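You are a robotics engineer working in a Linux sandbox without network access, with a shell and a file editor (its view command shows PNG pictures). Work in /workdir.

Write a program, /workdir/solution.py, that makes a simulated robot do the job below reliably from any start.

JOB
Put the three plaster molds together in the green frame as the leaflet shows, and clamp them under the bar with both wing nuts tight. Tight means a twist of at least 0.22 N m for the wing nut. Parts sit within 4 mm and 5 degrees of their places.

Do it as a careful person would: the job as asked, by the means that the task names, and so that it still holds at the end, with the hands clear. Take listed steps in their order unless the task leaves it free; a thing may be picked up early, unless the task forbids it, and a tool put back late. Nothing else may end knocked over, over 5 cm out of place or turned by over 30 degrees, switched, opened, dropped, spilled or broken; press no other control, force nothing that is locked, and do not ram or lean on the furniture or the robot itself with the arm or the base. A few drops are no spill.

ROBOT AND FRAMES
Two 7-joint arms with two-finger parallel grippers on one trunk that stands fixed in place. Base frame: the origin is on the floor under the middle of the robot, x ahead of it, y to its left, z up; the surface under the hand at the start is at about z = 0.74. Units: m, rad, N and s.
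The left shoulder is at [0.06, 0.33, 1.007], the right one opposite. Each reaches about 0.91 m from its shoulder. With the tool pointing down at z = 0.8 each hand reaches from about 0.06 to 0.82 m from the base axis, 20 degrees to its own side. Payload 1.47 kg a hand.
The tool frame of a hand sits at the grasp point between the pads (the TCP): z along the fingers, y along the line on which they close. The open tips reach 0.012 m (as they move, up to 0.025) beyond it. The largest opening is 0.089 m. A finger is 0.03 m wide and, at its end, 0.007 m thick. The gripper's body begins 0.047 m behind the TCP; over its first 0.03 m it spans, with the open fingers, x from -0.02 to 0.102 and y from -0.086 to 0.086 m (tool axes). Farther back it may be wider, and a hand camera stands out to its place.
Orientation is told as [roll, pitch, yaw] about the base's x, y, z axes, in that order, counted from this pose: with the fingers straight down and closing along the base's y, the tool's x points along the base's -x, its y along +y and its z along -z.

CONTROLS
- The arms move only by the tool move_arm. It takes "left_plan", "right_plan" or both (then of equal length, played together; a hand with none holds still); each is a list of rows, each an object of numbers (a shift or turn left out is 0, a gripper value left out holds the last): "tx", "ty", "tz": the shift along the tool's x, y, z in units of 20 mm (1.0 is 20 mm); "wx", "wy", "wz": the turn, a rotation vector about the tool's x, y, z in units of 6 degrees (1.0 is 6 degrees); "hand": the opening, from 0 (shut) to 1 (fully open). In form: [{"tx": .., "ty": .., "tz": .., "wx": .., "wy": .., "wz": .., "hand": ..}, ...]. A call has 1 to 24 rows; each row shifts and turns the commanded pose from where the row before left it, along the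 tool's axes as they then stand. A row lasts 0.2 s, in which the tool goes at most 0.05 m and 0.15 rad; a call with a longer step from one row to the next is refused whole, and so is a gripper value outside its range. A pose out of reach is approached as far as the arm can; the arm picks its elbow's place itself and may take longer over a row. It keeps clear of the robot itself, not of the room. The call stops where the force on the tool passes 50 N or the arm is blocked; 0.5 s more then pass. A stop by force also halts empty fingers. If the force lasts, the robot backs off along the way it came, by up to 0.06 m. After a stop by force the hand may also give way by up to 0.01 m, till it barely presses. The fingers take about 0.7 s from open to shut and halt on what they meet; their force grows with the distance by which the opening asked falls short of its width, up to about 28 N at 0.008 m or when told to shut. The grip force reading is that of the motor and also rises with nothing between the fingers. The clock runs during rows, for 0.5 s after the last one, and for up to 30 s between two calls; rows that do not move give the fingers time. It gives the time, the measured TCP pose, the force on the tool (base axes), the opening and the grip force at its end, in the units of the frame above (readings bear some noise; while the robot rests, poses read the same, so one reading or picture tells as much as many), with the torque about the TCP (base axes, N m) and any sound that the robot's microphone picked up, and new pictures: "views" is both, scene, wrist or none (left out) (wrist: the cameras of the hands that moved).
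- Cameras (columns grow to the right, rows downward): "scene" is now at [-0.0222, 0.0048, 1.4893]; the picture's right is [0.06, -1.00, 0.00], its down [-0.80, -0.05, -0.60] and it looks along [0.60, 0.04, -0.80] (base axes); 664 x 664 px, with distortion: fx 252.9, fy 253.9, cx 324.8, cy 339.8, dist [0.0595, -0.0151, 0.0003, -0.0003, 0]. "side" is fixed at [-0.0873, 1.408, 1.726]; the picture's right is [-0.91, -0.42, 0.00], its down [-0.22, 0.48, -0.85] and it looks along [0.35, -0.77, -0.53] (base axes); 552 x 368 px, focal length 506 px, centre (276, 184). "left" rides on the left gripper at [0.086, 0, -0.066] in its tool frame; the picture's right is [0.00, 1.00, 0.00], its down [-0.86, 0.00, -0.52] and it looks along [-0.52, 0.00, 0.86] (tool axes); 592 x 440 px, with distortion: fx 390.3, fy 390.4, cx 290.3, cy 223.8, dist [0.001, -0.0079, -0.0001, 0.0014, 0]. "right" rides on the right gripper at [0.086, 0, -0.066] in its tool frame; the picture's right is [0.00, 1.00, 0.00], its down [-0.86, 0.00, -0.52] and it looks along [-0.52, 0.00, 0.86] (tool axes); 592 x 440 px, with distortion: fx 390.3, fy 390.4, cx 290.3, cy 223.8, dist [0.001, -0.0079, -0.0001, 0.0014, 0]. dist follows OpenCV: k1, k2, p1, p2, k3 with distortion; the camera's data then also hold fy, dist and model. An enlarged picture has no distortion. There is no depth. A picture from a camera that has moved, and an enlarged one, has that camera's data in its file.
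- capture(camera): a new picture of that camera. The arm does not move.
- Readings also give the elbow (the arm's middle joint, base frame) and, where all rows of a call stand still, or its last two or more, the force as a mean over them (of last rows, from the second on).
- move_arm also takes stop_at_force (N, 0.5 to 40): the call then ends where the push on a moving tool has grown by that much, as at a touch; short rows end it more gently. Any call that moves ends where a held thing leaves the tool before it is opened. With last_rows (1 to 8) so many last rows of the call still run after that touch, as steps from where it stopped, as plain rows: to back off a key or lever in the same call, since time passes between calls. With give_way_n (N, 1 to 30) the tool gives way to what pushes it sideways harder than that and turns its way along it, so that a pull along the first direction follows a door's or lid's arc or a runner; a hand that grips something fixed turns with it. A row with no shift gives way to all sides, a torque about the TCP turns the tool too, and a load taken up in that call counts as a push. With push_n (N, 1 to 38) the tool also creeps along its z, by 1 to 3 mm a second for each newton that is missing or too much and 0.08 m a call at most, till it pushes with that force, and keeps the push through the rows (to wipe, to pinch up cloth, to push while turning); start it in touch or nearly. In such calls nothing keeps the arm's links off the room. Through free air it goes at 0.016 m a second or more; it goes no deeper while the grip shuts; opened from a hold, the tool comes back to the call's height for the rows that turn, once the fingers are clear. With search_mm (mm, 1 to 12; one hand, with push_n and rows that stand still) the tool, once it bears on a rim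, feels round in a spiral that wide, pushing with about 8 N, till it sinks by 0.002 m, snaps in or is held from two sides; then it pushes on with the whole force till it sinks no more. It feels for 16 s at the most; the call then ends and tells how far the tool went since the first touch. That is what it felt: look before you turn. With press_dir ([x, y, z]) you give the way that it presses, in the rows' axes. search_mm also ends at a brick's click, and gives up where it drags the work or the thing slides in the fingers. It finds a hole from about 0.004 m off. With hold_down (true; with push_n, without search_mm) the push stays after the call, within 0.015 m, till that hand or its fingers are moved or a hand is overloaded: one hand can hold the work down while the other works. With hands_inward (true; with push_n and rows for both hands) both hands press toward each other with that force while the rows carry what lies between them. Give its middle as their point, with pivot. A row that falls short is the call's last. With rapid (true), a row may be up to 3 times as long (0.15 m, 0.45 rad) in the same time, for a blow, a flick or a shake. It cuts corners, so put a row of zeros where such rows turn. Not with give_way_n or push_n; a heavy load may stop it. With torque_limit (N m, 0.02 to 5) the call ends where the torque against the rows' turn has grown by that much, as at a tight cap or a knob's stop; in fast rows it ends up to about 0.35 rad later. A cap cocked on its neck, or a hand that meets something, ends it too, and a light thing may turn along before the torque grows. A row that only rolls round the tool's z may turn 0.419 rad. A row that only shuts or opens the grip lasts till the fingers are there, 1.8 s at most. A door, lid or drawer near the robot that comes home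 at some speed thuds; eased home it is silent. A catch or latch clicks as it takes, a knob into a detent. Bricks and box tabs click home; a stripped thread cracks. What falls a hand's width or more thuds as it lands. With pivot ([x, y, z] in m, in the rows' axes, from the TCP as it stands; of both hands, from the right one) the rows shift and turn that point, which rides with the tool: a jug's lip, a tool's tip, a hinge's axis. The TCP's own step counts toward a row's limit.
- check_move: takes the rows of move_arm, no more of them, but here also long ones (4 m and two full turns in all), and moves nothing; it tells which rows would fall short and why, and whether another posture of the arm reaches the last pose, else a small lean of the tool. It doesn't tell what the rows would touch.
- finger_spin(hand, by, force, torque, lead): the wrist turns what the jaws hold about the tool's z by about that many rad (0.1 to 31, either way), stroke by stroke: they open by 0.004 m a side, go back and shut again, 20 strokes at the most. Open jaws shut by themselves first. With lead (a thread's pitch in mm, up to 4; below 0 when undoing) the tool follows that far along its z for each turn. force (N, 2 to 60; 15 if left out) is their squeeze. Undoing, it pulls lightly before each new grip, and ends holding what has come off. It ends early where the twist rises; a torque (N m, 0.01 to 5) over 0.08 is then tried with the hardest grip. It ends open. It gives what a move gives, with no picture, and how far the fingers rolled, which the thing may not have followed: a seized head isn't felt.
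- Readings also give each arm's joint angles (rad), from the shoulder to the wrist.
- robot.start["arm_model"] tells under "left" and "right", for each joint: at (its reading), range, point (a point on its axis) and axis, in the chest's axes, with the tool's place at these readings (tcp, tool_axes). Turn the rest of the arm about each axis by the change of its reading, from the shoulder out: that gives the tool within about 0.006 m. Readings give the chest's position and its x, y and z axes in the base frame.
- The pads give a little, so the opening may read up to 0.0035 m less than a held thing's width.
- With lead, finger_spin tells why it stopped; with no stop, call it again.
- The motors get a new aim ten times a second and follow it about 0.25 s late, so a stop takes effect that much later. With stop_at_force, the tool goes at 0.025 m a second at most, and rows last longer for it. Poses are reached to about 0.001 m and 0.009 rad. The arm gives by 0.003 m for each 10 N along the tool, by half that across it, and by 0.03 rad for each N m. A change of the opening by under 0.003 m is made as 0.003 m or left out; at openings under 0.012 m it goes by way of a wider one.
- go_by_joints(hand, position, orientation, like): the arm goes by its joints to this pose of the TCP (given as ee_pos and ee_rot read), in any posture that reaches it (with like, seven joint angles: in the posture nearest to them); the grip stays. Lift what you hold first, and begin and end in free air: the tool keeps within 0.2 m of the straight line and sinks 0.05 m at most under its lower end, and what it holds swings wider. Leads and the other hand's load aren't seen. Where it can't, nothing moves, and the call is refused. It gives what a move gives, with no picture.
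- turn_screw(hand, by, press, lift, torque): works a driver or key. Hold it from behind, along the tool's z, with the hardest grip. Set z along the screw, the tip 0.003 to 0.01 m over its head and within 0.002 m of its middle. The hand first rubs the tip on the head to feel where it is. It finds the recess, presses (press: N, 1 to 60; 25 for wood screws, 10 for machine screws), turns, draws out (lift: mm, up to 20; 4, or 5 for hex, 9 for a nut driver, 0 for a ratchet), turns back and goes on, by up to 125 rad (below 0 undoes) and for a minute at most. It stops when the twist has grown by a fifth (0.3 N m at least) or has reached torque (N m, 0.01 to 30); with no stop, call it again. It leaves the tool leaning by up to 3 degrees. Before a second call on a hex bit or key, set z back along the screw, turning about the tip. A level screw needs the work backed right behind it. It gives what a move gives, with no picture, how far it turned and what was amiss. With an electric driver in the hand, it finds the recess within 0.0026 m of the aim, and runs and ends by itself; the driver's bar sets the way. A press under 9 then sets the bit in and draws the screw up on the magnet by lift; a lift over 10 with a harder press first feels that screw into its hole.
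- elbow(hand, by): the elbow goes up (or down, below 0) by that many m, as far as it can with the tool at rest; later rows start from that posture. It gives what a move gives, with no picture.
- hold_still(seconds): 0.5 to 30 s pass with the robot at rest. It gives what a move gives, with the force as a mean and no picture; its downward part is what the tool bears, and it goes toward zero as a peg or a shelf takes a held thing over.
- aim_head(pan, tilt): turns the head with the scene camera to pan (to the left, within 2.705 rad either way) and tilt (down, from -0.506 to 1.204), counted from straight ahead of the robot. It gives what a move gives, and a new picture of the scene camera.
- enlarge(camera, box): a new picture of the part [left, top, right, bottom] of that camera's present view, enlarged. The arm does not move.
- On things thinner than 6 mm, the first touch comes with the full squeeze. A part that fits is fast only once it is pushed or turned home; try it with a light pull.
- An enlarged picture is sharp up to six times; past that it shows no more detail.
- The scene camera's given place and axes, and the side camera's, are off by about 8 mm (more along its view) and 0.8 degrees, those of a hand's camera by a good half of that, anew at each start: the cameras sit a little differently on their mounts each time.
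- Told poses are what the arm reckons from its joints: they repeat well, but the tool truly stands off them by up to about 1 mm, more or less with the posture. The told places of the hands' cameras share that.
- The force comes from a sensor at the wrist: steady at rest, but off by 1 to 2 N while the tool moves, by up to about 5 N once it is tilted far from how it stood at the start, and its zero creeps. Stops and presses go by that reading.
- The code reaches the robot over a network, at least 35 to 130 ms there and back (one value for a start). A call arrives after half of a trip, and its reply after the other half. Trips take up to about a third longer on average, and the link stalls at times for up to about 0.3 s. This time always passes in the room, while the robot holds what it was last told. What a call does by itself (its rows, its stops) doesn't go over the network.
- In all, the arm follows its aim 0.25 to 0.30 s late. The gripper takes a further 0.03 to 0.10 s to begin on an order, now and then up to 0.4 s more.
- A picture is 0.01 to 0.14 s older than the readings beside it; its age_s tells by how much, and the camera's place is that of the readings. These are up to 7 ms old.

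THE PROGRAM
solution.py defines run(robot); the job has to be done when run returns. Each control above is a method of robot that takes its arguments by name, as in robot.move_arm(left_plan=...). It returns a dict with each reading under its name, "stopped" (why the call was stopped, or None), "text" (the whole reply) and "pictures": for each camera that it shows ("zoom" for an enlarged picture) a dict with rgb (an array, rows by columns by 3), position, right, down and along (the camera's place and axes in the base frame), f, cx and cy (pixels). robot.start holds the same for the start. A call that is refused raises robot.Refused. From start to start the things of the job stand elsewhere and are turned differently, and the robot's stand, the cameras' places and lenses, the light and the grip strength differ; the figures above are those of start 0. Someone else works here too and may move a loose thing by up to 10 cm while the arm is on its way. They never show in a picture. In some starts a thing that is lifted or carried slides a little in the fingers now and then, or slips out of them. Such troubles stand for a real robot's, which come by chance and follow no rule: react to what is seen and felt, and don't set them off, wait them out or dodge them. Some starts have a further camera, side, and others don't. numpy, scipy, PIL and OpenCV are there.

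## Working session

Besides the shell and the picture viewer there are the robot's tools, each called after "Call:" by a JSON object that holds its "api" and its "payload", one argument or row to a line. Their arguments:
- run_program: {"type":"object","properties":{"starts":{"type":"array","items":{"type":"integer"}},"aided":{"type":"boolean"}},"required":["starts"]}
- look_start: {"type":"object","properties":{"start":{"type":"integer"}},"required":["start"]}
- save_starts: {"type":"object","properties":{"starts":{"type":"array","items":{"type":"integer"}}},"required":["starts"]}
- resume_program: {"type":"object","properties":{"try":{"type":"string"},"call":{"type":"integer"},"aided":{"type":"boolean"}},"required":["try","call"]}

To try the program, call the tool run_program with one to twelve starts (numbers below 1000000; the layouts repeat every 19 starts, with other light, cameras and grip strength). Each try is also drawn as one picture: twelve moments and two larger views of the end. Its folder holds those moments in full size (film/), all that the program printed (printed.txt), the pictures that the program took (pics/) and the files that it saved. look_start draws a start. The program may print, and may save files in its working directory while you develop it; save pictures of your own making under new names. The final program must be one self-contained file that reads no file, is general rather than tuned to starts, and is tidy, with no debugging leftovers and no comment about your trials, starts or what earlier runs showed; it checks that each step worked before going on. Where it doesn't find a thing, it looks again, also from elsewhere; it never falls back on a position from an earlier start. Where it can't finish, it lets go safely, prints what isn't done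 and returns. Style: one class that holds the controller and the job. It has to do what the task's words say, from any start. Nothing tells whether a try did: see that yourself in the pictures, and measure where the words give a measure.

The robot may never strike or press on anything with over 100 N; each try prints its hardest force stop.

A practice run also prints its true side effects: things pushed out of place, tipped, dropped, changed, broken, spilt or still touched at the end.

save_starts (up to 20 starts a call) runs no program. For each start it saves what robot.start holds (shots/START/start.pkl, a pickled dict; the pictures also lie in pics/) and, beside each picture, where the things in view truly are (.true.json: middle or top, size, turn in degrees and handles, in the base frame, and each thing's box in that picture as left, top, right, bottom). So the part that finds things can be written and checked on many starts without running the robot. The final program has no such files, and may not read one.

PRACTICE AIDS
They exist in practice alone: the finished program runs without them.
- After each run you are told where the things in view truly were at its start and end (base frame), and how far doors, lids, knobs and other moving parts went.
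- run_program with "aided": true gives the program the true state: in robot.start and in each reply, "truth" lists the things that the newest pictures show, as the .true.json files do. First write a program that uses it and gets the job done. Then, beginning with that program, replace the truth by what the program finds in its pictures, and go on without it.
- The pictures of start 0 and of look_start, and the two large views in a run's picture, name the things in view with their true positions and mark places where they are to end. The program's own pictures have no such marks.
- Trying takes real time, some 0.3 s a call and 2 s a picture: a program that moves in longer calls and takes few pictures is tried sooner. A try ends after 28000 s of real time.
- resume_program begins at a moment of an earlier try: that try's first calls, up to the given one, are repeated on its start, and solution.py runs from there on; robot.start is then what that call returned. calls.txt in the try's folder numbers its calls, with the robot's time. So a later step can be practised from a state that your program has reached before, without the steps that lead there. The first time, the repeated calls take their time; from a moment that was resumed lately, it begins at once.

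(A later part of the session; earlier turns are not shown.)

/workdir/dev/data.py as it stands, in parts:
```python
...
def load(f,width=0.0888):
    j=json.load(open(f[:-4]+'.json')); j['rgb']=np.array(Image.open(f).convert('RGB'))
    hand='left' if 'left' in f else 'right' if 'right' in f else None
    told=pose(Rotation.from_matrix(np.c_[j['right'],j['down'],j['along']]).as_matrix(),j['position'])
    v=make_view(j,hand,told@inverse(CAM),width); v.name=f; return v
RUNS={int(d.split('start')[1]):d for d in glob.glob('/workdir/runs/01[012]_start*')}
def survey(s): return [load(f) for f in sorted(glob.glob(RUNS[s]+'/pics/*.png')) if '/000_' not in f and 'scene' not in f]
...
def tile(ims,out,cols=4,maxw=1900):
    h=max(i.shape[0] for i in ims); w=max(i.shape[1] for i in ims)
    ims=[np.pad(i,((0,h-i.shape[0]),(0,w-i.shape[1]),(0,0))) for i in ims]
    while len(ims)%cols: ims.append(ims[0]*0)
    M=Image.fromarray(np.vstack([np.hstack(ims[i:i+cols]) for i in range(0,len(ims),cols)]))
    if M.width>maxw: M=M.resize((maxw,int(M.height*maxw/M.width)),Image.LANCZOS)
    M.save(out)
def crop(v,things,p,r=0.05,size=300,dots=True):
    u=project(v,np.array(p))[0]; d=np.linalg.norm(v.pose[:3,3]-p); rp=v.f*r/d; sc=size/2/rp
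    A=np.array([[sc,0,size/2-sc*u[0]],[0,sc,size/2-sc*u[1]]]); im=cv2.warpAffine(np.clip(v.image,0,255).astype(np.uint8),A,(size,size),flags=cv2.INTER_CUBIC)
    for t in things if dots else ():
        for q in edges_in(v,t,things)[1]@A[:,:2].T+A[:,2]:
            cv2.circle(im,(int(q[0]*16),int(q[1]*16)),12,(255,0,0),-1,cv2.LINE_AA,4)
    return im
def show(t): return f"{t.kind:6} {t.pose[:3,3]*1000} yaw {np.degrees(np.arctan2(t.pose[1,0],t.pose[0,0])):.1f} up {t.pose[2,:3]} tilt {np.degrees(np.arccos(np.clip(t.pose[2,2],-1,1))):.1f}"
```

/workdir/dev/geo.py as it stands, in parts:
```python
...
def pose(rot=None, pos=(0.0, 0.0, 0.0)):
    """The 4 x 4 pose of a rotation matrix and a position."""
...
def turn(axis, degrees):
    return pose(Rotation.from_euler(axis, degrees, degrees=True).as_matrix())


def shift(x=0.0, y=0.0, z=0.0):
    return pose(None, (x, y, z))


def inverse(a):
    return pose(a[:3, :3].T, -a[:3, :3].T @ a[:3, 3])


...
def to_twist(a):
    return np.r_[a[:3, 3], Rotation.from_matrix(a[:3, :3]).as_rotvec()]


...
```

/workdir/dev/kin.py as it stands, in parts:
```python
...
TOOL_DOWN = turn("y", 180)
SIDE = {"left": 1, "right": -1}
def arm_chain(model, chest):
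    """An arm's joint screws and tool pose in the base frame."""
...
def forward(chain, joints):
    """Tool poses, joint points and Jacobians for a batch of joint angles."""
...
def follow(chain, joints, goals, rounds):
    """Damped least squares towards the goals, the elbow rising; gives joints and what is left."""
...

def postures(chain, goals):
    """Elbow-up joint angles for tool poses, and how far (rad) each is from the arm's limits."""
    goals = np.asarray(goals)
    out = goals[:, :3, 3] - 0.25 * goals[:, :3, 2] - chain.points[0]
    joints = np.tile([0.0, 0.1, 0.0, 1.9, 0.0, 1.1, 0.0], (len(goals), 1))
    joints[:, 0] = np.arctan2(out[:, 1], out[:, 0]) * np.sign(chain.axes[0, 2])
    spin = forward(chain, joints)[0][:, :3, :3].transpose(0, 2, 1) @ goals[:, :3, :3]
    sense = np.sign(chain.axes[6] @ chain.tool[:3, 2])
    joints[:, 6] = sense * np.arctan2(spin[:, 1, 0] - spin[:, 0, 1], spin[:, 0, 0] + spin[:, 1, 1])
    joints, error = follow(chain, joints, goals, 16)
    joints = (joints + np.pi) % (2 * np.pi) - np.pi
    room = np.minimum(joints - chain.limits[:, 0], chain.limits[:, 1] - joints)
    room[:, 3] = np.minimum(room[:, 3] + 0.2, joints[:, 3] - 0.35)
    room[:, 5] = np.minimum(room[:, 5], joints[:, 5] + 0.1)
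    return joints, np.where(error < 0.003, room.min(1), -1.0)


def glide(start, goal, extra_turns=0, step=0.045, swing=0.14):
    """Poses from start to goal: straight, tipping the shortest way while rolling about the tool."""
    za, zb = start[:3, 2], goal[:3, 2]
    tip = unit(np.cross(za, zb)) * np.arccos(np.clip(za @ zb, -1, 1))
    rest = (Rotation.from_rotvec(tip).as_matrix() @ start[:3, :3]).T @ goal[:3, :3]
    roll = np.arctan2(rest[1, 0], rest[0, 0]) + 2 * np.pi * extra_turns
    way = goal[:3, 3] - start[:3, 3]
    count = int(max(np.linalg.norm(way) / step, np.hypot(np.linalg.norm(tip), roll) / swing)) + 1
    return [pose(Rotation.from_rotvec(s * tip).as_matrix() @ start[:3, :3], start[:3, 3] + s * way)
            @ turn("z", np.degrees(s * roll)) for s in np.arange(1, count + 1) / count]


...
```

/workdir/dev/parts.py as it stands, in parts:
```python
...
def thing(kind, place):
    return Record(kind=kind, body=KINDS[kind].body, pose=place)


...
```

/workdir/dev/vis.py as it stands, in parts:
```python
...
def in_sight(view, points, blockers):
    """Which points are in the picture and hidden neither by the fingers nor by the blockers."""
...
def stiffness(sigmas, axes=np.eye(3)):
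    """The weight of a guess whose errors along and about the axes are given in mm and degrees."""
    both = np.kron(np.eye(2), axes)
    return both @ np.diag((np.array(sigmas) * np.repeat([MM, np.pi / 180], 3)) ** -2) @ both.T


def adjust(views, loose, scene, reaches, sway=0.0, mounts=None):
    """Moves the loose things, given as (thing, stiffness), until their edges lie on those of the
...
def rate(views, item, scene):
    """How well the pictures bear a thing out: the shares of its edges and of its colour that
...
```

```bash
cd /workdir/dev; cat > /tmp/k.py <<'EOF'
from data import *
ims=[]
for s in (21,25,28,29,33,37):
    V=survey(s); m,P,th=pickle.load(open(f'/tmp/scene{s}.pkl','rb')); th=[thing(*t) for t in th]
    for v,p in zip(V,P): v.pose=p
    if s==37:
        for v in V: print(s,v.name[-12:],to_twist(inverse(v.told@m[v.hand])@v.pose)*1000,[round(float(r.edges),2) for r in [rate([v],t,th) for t in th] if r.length>0.1])
        break
    n=min([t for t in th if t.kind=='nut'],key=lambda t:rate(V,t,th).edges); print(show(n))
    W=[v for v in V if in_sight(v,n.pose[None,:3,3],[])[0]][:4]
    row=[crop(v,th,n.pose[:3,3],0.04,220,d) for v in W for d in (0,1)]; ims+=row+[row[0]*0]*(8-len(row))
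tile(ims,'/tmp/m.png',8)
b=KINDS['nut'].body; H=ConvexHull(b.corners); com=np.array([0,0,-0.0035])
for eq in np.unique(np.round(H.equations,4)+0.0,axis=0):
    n=eq[:3]; d=-(n@com+eq[3]); p=com+d*n
    if (H.equations[:,:3]@p+H.equations[:,3]).max()<2e-5 and n[0]>=0 and n[1]>=0: print('rest up',-n,'tilt',np.degrees(np.arccos(-n[2])).round(),'h',d*1000)
EOF
./py /tmp/k.py
```

```text
nut    [ 234.46 -102.7   758.8 ] yaw -38.2 up [ 0.26  0.72 -0.65] tilt 130.4
nut    [ 318.34 -346.37  753.57] yaw -161.4 up [-0.04  0.99  0.14] tilt 82.1
nut    [278.81  65.22 753.38] yaw 127.7 up [-0.29  0.94  0.17] tilt 80.0
nut    [ 339.74 -163.02  758.3 ] yaw 173.8 up [-0.24  0.64 -0.73] tilt 137.1
nut    [ 438.6  -172.4   758.18] yaw -136.8 up [ 0.02  0.88 -0.47] tilt 118.0
37 009_left.png [-0.2   0.05  0.41 -0.3   0.09  0.06] [0.67, 0.35, 0.72, 0.76, 0.84, 0.72, 0.87, 0.91, 0.85, 0.73, 0.75, 0.8, 0.85]
37 012_left.png [ 0.03  0.42 -0.23 -0.6  -0.22 -0.26] [0.62, 0.39, 0.91, 0.78, 0.91, 0.92, 0.83, 0.88, 0.92, 0.83, 0.59, 0.62]
37 014_left.png [-0.21  0.17 -0.08 -0.29 -0.76 -0.01] [0.72, 0.2, 0.87, 0.91, 0.78, 0.74, 0.8, 0.91, 0.85]
37 017_left.png [-0.13 -0.3   0.16  0.18 -0.28 -0.26] [0.59, 0.78, 0.71, 0.79, 0.88, 0.92, 0.77, 0.84, 0.81, 0.79, 0.72, 0.69, 0.64, 0.86]
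37 019_left.png [ 0.31 -0.24 -0.11  0.44  0.97  0.17] [0.61, 0.9, 0.95, 0.82, 0.88, 0.92, 0.68, 0.73, 0.58, 0.5, 0.68, 0.7]
37 022_left.png [ 0.19 -0.09 -0.14  0.52  0.15  0.25] [0.72, 0.73, 0.96, 0.72, 0.89, 0.85, 0.79, 0.79, 0.82, 0.83, 0.58, 0.66]
37 26_right.png [-0.18  0.38 -0.23 -1.97  0.24 -0.81] [0.65, 0.47, 0.71, 0.68, 0.94, 0.79, 0.89, 0.78, 0.82, 0.75]
37 28_right.png [-0.41 -0.04  0.23 -0.23 -1.16  0.07] [0.77, 0.84, 0.72, 0.81, 0.86, 0.78]
37 31_right.png [-0.18  0.1   0.18 -0.23  0.08 -0.33] [0.56, 0.52, 0.77, 0.85, 0.73, 0.76, 0.85, 0.8]
37 33_right.png [ 0.51  0.16 -0.3  -0.13  0.53 -0.14] [0.51, 0.9, 0.62, 0.74, 0.92, 0.85, 0.87, 0.69, 0.61, 0.58, 0.76]
37 36_right.png [0.32 0.07 0.08 1.13 0.4  0.45] [0.54, 0.19, 0.39, 0.34, 0.41, 0.34, 0.36, 0.38, 0.5, 0.48, 0.48]
37 38_right.png [-0.07 -0.67  0.02  1.37 -0.08  0.78] [0.51, 0.9, 0.6, 0.89, 0.88, 0.81, 0.74, 0.82]
rest up [-0. -0.  1.] tilt 0.0 h 8.5
rest up [-0. -0. -1.] tilt 180.0 h 14.6
rest up [-0.23 -0.97 -0.11] tilt 96.0 h 8.18815
```

View /tmp/m.png

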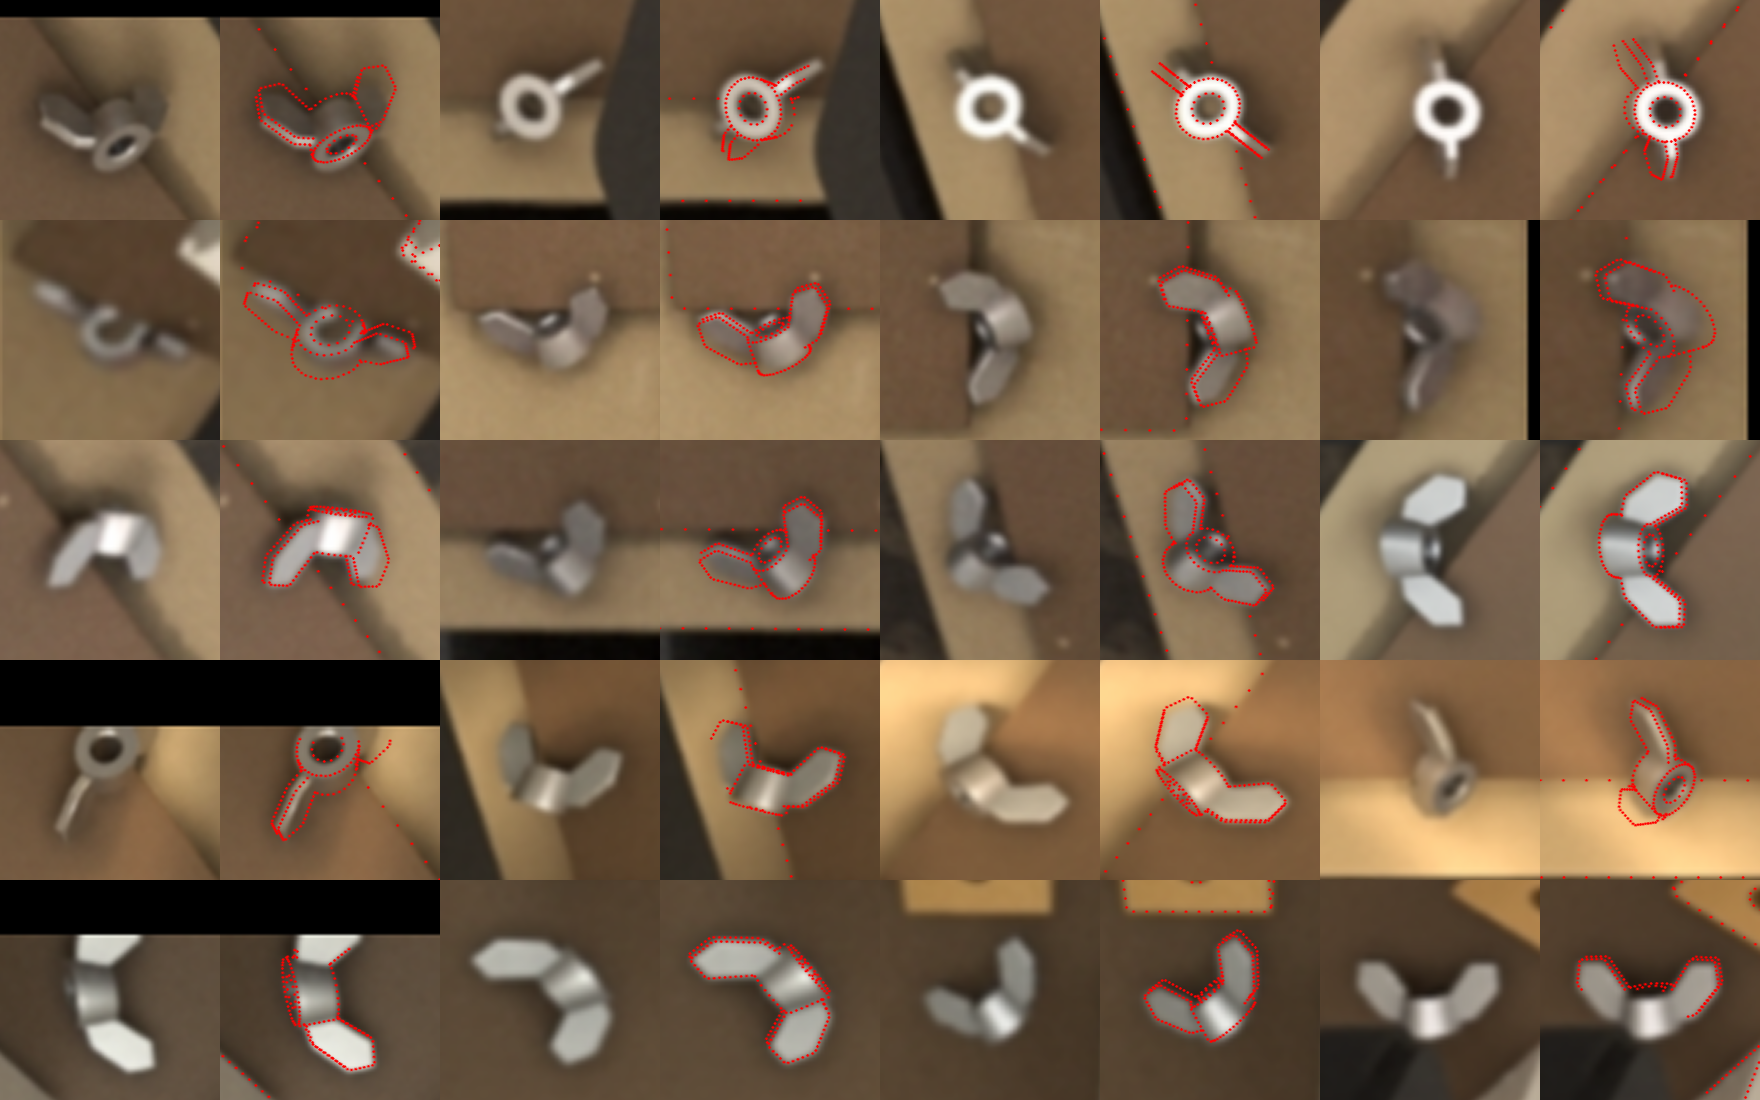

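```bash
cd /workdir/dev; cat > /tmp/k.py <<'EOF'
from data import *
for s in sorted(RUNS):
    V=survey(s); m,P,th=pickle.load(open(f'/tmp/scene{s}.pkl','rb')); th=[thing(*t) for t in th]; out=[]
    for v,p in zip(V,P):
        v.pose=p; r0=np.mean([r.edges for r in [rate([v],t,th) for t in th] if r.length>0.1])
        adjust([v],[(t,stiffness([0.01]*6)) for t in th if t.kind not in('leaflet','board')],th,(12,10,7,5,4,3),3); r1=np.mean([r.edges for r in [rate([v],t,th) for t in th] if r.length>0.1])
        if r1-r0>0.04: out.append((v.name[-13:-4],round(r0,2),round(r1,2),(to_twist(inverse(v.told@m[v.hand])@v.pose)*1000).round(1).tolist(),json.load(open(v.name[:-4]+'.json'))['age_s']))
    if out: print(s,out)
EOF
./py /tmp/k.py; sed -n 24,30p ../runs/012_start37/calls.txt | cut -c1-150
```

```text
19 [('026_right', np.float64(0.55), np.float64(0.69), [-1.1, -1.3, 0.5, -1.7, -1.7, -1.3], 0.074), ('036_right', np.float64(0.7), np.float64(0.75), [0.4, -2.2, 0.0, -2.1, -0.5, 2.5], 0.075)]
20 [('/012_left', np.float64(0.69), np.float64(0.74), [-0.1, 1.2, 0.4, -0.4, 1.2, 0.6], 0.035)]
22 [('/019_left', np.float64(0.68), np.float64(0.73), [0.8, 0.3, -0.4, 1.2, 1.3, 0.7], 0.053), ('036_right', np.float64(0.72), np.float64(0.76), [0.4, 0.2, 0.0, -0.1, 1.9, 0.5], 0.033)]
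37 [('033_right', np.float64(0.73), np.float64(0.79), [1.1, 0.5, 0.1, 0.8, 0.6, 0.2], 0.016), ('036_right', np.float64(0.4), np.float64(0.78), [-0.3, -0.1, 0.0, 3.1, 4.8, 2.1], 0.024)]
24 47.0 s capture
25 49.1 s move_arm
26 49.2 s capture
27 52.5 s move_arm
28 52.5 s capture
29 54.5 s move_arm
30 54.6 s capture
```

```bash
cd /workdir/dev; python - <<'EOF'
t=open('kin.py').read()
a=t.index('def postures'); b=t.index('def glide')
t=t[:a]+'''def postures(chain, goals):
    """Elbow-up joint angles for tool poses, and the room (rad) that each leaves to the arm's limits."""
    goals = np.asarray(goals)
    out = goals[:, :3, 3] - 0.25 * goals[:, :3, 2] - chain.points[0]
    joints = np.tile([0.0, 0.1, 0.0, 1.9, 0.0, 1.1, 0.0], (len(goals), 1))
    joints[:, 0] = np.arctan2(out[:, 1], out[:, 0]) * np.sign(chain.axes[0, 2])
    spin = forward(chain, joints)[0][:, :3, :3].transpose(0, 2, 1) @ goals[:, :3, :3]
    sense = np.sign(chain.axes[6] @ chain.tool[:3, 2])
    joints[:, 6] = sense * np.arctan2(spin[:, 1, 0] - spin[:, 0, 1], spin[:, 0, 0] + spin[:, 1, 1])
    joints, error = follow(chain, joints, goals, 14)
    joints = (joints + np.pi) % (2 * np.pi) - np.pi
    room = np.minimum(joints - chain.limits[:, 0], chain.limits[:, 1] - joints)
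    room[:, 3] = np.minimum(room[:, 3] - 0.3, joints[:, 3] - 0.35)
    room[:, 5] = np.minimum(room[:, 5], joints[:, 5] + 0.1)
    room[:, 6] -= 0.25
    return joints, np.where(error < 0.003, room.min(1), -1.0)


'''+t[b:]
open('kin.py','w').write(t)
EOF
cat > /tmp/k.py <<'EOF'
from data import *
st=pickle.load(open('/workdir/shots/0/start.pkl','rb')); chest=pose(np.array(st['chest axes']).T,st['chest position']); CH={h:arm_chain(st['arm_model'][h],chest) for h in SIDE}
c=CH['left']; print(c.limits.T, c.points, c.axes)
for z in (0.78,0.87,0.96,1.05):
    G=[shift(0.06+r,0.33,z)@turn('z',180)@TOOL_DOWN for r in (0.12,0.16,0.2,0.3,0.5,0.6,0.64,0.66,0.68,0.70,0.72,0.74)]
    q,room=postures(c,G); print(z,room,q[:,3])
G=[shift(0.5,0.2,0.8)@turn('z',180)@TOOL_DOWN]*1000; t0=time.time(); postures(c,G); print(time.time()-t0)
L=[l for f in glob.glob('/workdir/runs/01[12]*/log.pkl') for l in pickle.load(open(f,'rb'))]
print(np.percentile([l[3][3] for l in L],[0,5,50,95,100]), np.percentile([l[5][3] for l in L],[0,5,50,95,100]))
EOF
./py /tmp/k.py
```

```text
[[-3.05 -2.02 -3.05 -0.05 -3.05 -1.66 -3.05]
 [ 3.05  2.06  3.05  3.16  3.05  3.11  3.05]] [[ 0.06  0.33  1.01]
 [ 0.06  0.33  1.01]
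 [-0.03  0.4   1.27]
 [ 0.01  0.39  1.3 ]
 [ 0.34  0.25  1.28]
 [ 0.34  0.25  1.28]
 [ 0.41  0.22  1.18]] [[ 0.    0.   -1.  ]
 [ 0.6   0.8   0.  ]
 [ 0.32 -0.25 -0.91]
 [ 0.37  0.92 -0.12]
 [-0.88  0.39  0.26]
 [ 0.4   0.92 -0.  ]
 [-0.    0.    1.  ]]
0.78 [-1.   -3.3  -3.45  0.01  0.73  0.91  1.01  0.95  0.8   0.6   0.3  -1.  ] [-2.76 -2.95 -3.1   2.85  2.12  1.66  1.44  1.3   1.15  0.95  0.65  0.05]
0.87 [-3.42 -3.49 -0.19  0.09  0.79  1.11  1.02  0.88  0.71  0.49 -1.   -1.  ] [-3.07 -3.14  3.05  2.77  2.07  1.6   1.37  1.23  1.06  0.84  0.4   0.75]
0.96 [-0.06 -0.02  0.04  0.27  0.93  1.11  0.85  0.68  0.45 -1.   -1.   -1.  ] [2.92 2.88 2.82 2.59 1.93 1.46 1.2  1.03 0.8  0.3  0.7  0.7 ]
1.05 [ 0.24  0.27  0.32  0.51  1.14  0.84  0.48 -1.   -1.   -1.   -1.   -1.  ] [2.62 2.59 2.54 2.35 1.72 1.19 0.83 0.39 0.7  0.7  0.7  0.7 ]
0.19663572311401367
[0.89 1.49 2.18 2.47 2.56] [0.91 1.51 2.18 2.47 2.56]
```

```bash
cd /workdir/dev; ls -la; cat geo.py; cat parts.py
```

```text
total 96
drwxr-xr-x 2 agent agent  4096 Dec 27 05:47 .
drwxr-xr-x 8 agent agent  4096 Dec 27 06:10 ..
-rw-r--r-- 1 agent agent  1898 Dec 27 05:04 base.py
-rw-r--r-- 1 agent agent   255 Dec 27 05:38 build.py
-rw-r--r-- 1 agent agent  2060 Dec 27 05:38 collect.py
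-rw-r--r-- 1 agent agent  2910 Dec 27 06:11 data.py
-rw-r--r-- 1 agent agent  3596 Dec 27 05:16 dimfit.py
-rw-r--r-- 1 agent agent  4871 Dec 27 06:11 geo.py
-rw-r--r-- 1 agent agent  5074 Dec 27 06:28 kin.py
-rw-r--r-- 1 agent agent  1568 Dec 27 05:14 meas.py
-rw-r--r-- 1 agent agent  3293 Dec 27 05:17 models.py
-rw-r--r-- 1 agent agent   518 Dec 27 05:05 mont.py
-rw-r--r-- 1 agent agent  5510 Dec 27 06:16 parts.py
-rwxr-xr-x 1 agent agent   113 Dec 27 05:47 py
-rw-r--r-- 1 agent agent  1295 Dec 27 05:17 t1.py
-rw-r--r-- 1 agent agent 21417 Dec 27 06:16 vis.py
from types import SimpleNamespace as Record

import cv2
import numpy as np
from numpy.lib.stride_tricks import sliding_window_view
from scipy.spatial import ConvexHull
from scipy.spatial.transform import Rotation

MM = 0.001
UP = np.array([0.0, 0.0, 1.0])


# ---------------------------------------------------------------- poses

def pose(rot=None, pos=(0.0, 0.0, 0.0)):
    """The 4 x 4 pose of a rotation matrix and a position."""
    out = np.eye(4)
    if rot is not None:
        out[:3, :3] = rot
    out[:3, 3] = pos
    return out


def turn(axis, degrees):
    return pose(Rotation.from_euler(axis, degrees, degrees=True).as_matrix())


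def shift(x=0.0, y=0.0, z=0.0):
    return pose(None, (x, y, z))


def inverse(a):
    return pose(a[:3, :3].T, -a[:3, :3].T @ a[:3, 3])


def moved(a, points):
    return points @ a[:3, :3].T + a[:3, 3]


def from_twist(v):
    return pose(Rotation.from_rotvec(v[3:]).as_matrix(), v[:3])


def to_twist(a):
    return np.r_[a[:3, 3], Rotation.from_matrix(a[:3, :3]).as_rotvec()]


def apart(a, b):
    """Distance (m) and angle (degrees) between two poses."""
    v = to_twist(inverse(a) @ b)
    return np.linalg.norm(v[:3]), np.degrees(np.linalg.norm(v[3:]))


def unit(v):
    return v / (np.linalg.norm(v, axis=-1, keepdims=True) + 1e-12)


# ---------------------------------------------------------------- shapes (given in mm)

def rect(x0, x1, y0, y1, z):
    return np.array([[x0, y0, z], [x1, y0, z], [x1, y1, z], [x0, y1, z]], float)


def plate(wide, deep, z, x=0.0):
    return rect(x - wide / 2, x + wide / 2, -deep / 2, deep / 2, z)


def ring(radius, z, x=0.0, count=20):
    a = np.arange(count) * 2 * np.pi / count
    return np.c_[x + radius * np.cos(a), radius * np.sin(a), np.full(count, z)]


def block(x0, x1, y0, y1, z0, z1):
    return np.r_[rect(x0, x1, y0, y1, z0), rect(x0, x1, y0, y1, z1)]


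def closed(loop):
    return np.r_[loop, loop[:1]]


def cage(low, high):
    """The edges of the prism between two loops."""
    return [closed(low), closed(high)] + [np.array(pair) for pair in zip(low, high)]


def along_lines(lines, step):
    """Evenly spaced points on polylines, and the lines' directions there."""
    points, tangents = [np.zeros((0, 3))], [np.zeros((0, 3))]
    for line in lines:
        for a, b in zip(line[:-1], line[1:]):
            count = max(1, int(round(np.linalg.norm(b - a) / step)))
            points.append(a + np.outer((np.arange(count) + 0.5) / count, b - a))
            tangents.append(np.tile(unit(b - a), (count, 1)))
    return np.vstack(points), np.vstack(tangents)


def shape(solids, lines, cones=(), step=2.5):
    """A body: convex solids that hide things, sharp edges, and cones (x, r0, z0, r1, z1)."""
    solids = [s * MM for s in solids]
    faces = [np.unique(np.round(ConvexHull(s).equations, 6) + 0.0, axis=0) for s in solids]
    most = max(len(f) for f in faces)
    planes = np.stack([np.resize(f, (most, 4)) for f in faces], axis=1).astype(np.float32)
    points, tangents = along_lines(lines, step)
    corners = np.vstack(solids)
    return Record(solids=solids, planes=planes, points=points * MM, tangents=tangents, step=step * MM,
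                  cones=np.array(cones) * MM, corners=corners[ConvexHull(corners).vertices],
                  low=corners.min(0), high=corners.max(0), radius=np.linalg.norm(corners, axis=1).max())


def heights(body, points):
    """How far points lie over the body's planes, by plane, solid and point."""
    return body.planes[..., :3] @ points.T.astype(np.float32) + body.planes[..., 3:]


def clearance(body, points):
    """About how far points are from the body; below 0 within it."""
    return heights(body, points).max(0).min(0)


def hidden(body, points, eye, skin=0.3 * MM):
    """Which points the body hides from the eye (all in the body's frame)."""
    start = heights(body, points) + skin
    rise = heights(body, eye[None]) + skin - start
    entering = rise < 0
    cut = -start / (rise + 1e-12)
    enter, leave = (cut * entering).max(0).clip(0), np.where(entering, 1, cut).min(0).clip(None, 1)
    return (enter < leave).any(0)


def seen_edges(body, eye):
    """The edge points and their directions that an eye (in the body's frame) sees."""
    lines = []
    for x, r0, z0, r1, z1 in body.cones:
        out = eye[:2] - (x, 0.0)
        reach = (r0 + (r1 - r0) * (eye[2] - z0) / (z1 - z0)) / (np.linalg.norm(out) + 1e-9)
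        for side in (-1, 1) if abs(reach) < 1 else ():
            a = np.arctan2(out[1], out[0]) + side * np.arccos(reach)
            lines.append(np.array([[x + r * np.cos(a), r * np.sin(a), z] for r, z in ((r0, z0), (r1, z1))]))
    points, tangents = along_lines(lines, body.step)
    points, tangents = np.vstack([body.points, points]), np.vstack([body.tangents, tangents])
    keep = ~hidden(body, points, eye)
    return points[keep], tangents[keep]
from geo import *
# ---------------------------------------------------------------- the things

TABLE, BOARD = 0.740, 0.752
POCKETS, STUDS = (-88, 0, 88), (-150, 150)


def frame_shape():
    solids, lines = [block(-168, 168, -56, 56, 0, 10)], cage(plate(336, 112, 0), plate(336, 112, 10))
    for x in POCKETS:
        for s in (-1, 1):
            solids.append(block(x + 27.5 * s, x + 30.5 * s, -46.5, 46.5, 0, 15))
            solids.append(block(x - 30.5, x + 30.5, 43.5 * s, 46.5 * s, 0, 15))
        lines += [closed(plate(55 + rim, 87 + rim, z, x)) for rim in (0, 6) for z in (10, 15)]
    solids += [np.r_[ring(4, 0, x, 8), ring(4, 139, x, 8)] for x in STUDS]
    lines += [closed(ring(3, 139, x, 8)) for x in STUDS]
    return shape(solids, lines, [(x, 4, 20, 4, 137) for x in STUDS], 4)


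def bar_shape():
    low, high = plate(336, 44, -9), plate(336, 44, 9)
    holes = [ring(13.5, 9, x) for x in POCKETS] + [ring(5, 9, x, 12) for x in STUDS]
    return shape([np.r_[low, high]], cage(low, high) + [closed(hole) for hole in holes], step=4)


def dished(height, side):
    """Solids and edges of a mold block with the tenons' recess in its top (1) or bottom (-1)."""
    z = side * height / 2
    back, face = plate(52, 84, -z), plate(52, 84, z)
    rim, floor = plate(41, 73, z), plate(38, 70, z - 5 * side)
    walls = [np.vstack([loop[[i - 1, i]] for loop in (back, face, rim, floor)]) for i in range(4)]
    return walls + [np.r_[back, plate(52, 84, z - 5 * side)]], cage(back, face) + cage(rim, floor)


def foot_shape():
    return shape(*dished(22, 1))


def collar_shape():
    solids, lines = dished(24, -1)
    return shape(solids, lines + [closed(ring(13, 12)), closed(ring(8, -7))])


def half_shape():
    """A mold half: the cavity faces -y, its neck is up, the ridge is at +x."""
    cavity = [(9.8, -33), (14.2, -24), (16, -15), (15.4, -5), (7.05, 18.5), (7.9, 33)]
    outline = np.array([[-20, -21], [-26, -21], [-26, 21], [26, 21], [26, -21], [23.8, -21],
                        [21.7, -23], [20, -21]], float)
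    ends = [np.c_[outline, np.full(len(outline), z)] for z in (-28, 28)]
    solids = [block(-26, 26, -5, 21, -28, 28)]
    lines = ends + [np.array([ends[0][i], ends[1][i]]) for i in (1, 2, 3, 4, 6)]
    for s, bore in ((-1, cavity[0][0]), (1, cavity[-1][0])):
        root, tip = rect(-20, 20, -21, 15, 28 * s), rect(-18.5, 18.5, -21, 13.5, 33 * s)
        mouth = ring(bore, 33 * s, 0, 16)[:9] - (0, 21, 0)
        lines += [root[[1, 2, 3, 0]], np.r_[mouth[:1], tip[[1, 2, 3, 0]], mouth[::-1]]]
        lines += [np.array(pair) for pair in zip(root, tip)]
        lines.append(np.array([[s * r, -21, z] for r, z in cavity]))
        solids.append(block(16 * s, 26 * s, -21, 21, -28, 28))
        solids.append(np.r_[rect(-20, 20, bore - 21, 15, 27 * s), rect(-18.5, 18.5, bore - 21, 13.5, 33 * s)])
        solids += [np.r_[rect(e * bore, e * 20, -21, 15, 28 * s), rect(e * bore, e * 18.5, -21, 13.5, 33 * s)]
                   for e in (-1, 1)]
    return shape(solids, lines)


def nut_shape():
    """A wing nut; its origin is 12 mm over its base."""
    wing = [(8.7, -9.3), (14.9, -7.8), (23, 2.4), (21.8, 10.8), (14, 11.1), (7.3, 0.2)]
    solids = [np.r_[ring(9.5, -12, 0, 12), ring(8.1, 0.2, 0, 12)]]
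    lines = [closed(ring(r, z, 0, 14)) for r, z in ((9.5, -12), (8.1, 0.2), (4.85, 0.2), (4.85, -12))]
    for s in (-1, 1):
        faces = [np.array([[s * x, y, z] for x, z in wing]) for y in (-1.65, 1.65)]
        solids.append(np.vstack(faces))
        lines += faces
    return shape(solids, lines, [(0, 9.5, -12, 8.1, 0.2)], 1.5)


def board_shape():
    """The board, and the table's front edge before it."""
    low, high = plate(780, 330, -12), plate(780, 330, 0)
    return shape([np.r_[low, high]], cage(low, high) + [rect(-390, 390, -205, 0, -12)[:2]], step=8)


def leaflet_shape():
    """The leaflet leans back (+y) on its wedge."""
    face = np.array([[-213, 0, 0], [213, 0, 0], [213, 160, 256], [-213, 160, 256]], float)
    wedge = np.r_[rect(-205, 205, 2, 190, 0), [[-205, 95, 150], [205, 95, 150]]]
    return shape([np.r_[face, face + (0, 2, -1)], wedge], [closed(face)], step=8)


def kind_of(body, tint, count, rests=((0, 0),), usual=1, twin=True):
    """A kind of thing. Its rests are turns about its x and y, the usual ones first; a twin looks
    the same half a turn on."""
    return Record(body=body, tint=tint, count=count, rests=[turn("xy", rest) for rest in rests], usual=usual,
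                  spins=[turn("z", a) for a in ((0, 180) if twin else (0,))])


ON_ANY_FACE = ((0, 0), (180, 0), (90, 0), (0, 90), (-90, 0), (0, -90))
KINDS = {"frame": kind_of(frame_shape(), "green", 1),
         "board": kind_of(board_shape(), None, 1),
         "leaflet": kind_of(leaflet_shape(), "pale", 1, twin=False),
         "bar": kind_of(bar_shape(), "yellow", 1),
         "foot": kind_of(foot_shape(), "pale", 3, ON_ANY_FACE[:4]),
         "half": kind_of(half_shape(), "pale", 6, ON_ANY_FACE, twin=False),
         "collar": kind_of(collar_shape(), "pink", 3, ON_ANY_FACE[:4]),
         "nut": kind_of(nut_shape(), "pale", 2, ((0, 0), (119, 0), (84, 0), (180, 0)), 2)}


def thing(kind, place):
    return Record(kind=kind, body=KINDS[kind].body, pose=place)


def lowest(body, place):
    return moved(place, body.corners)[:, 2].min()


def set_on(body, rotation, x, y, z):
    """The pose of a body, so turned, that stands at (x, y) on a surface of height z."""
    return shift(x, y, z - lowest(body, rotation)) @ rotation
```

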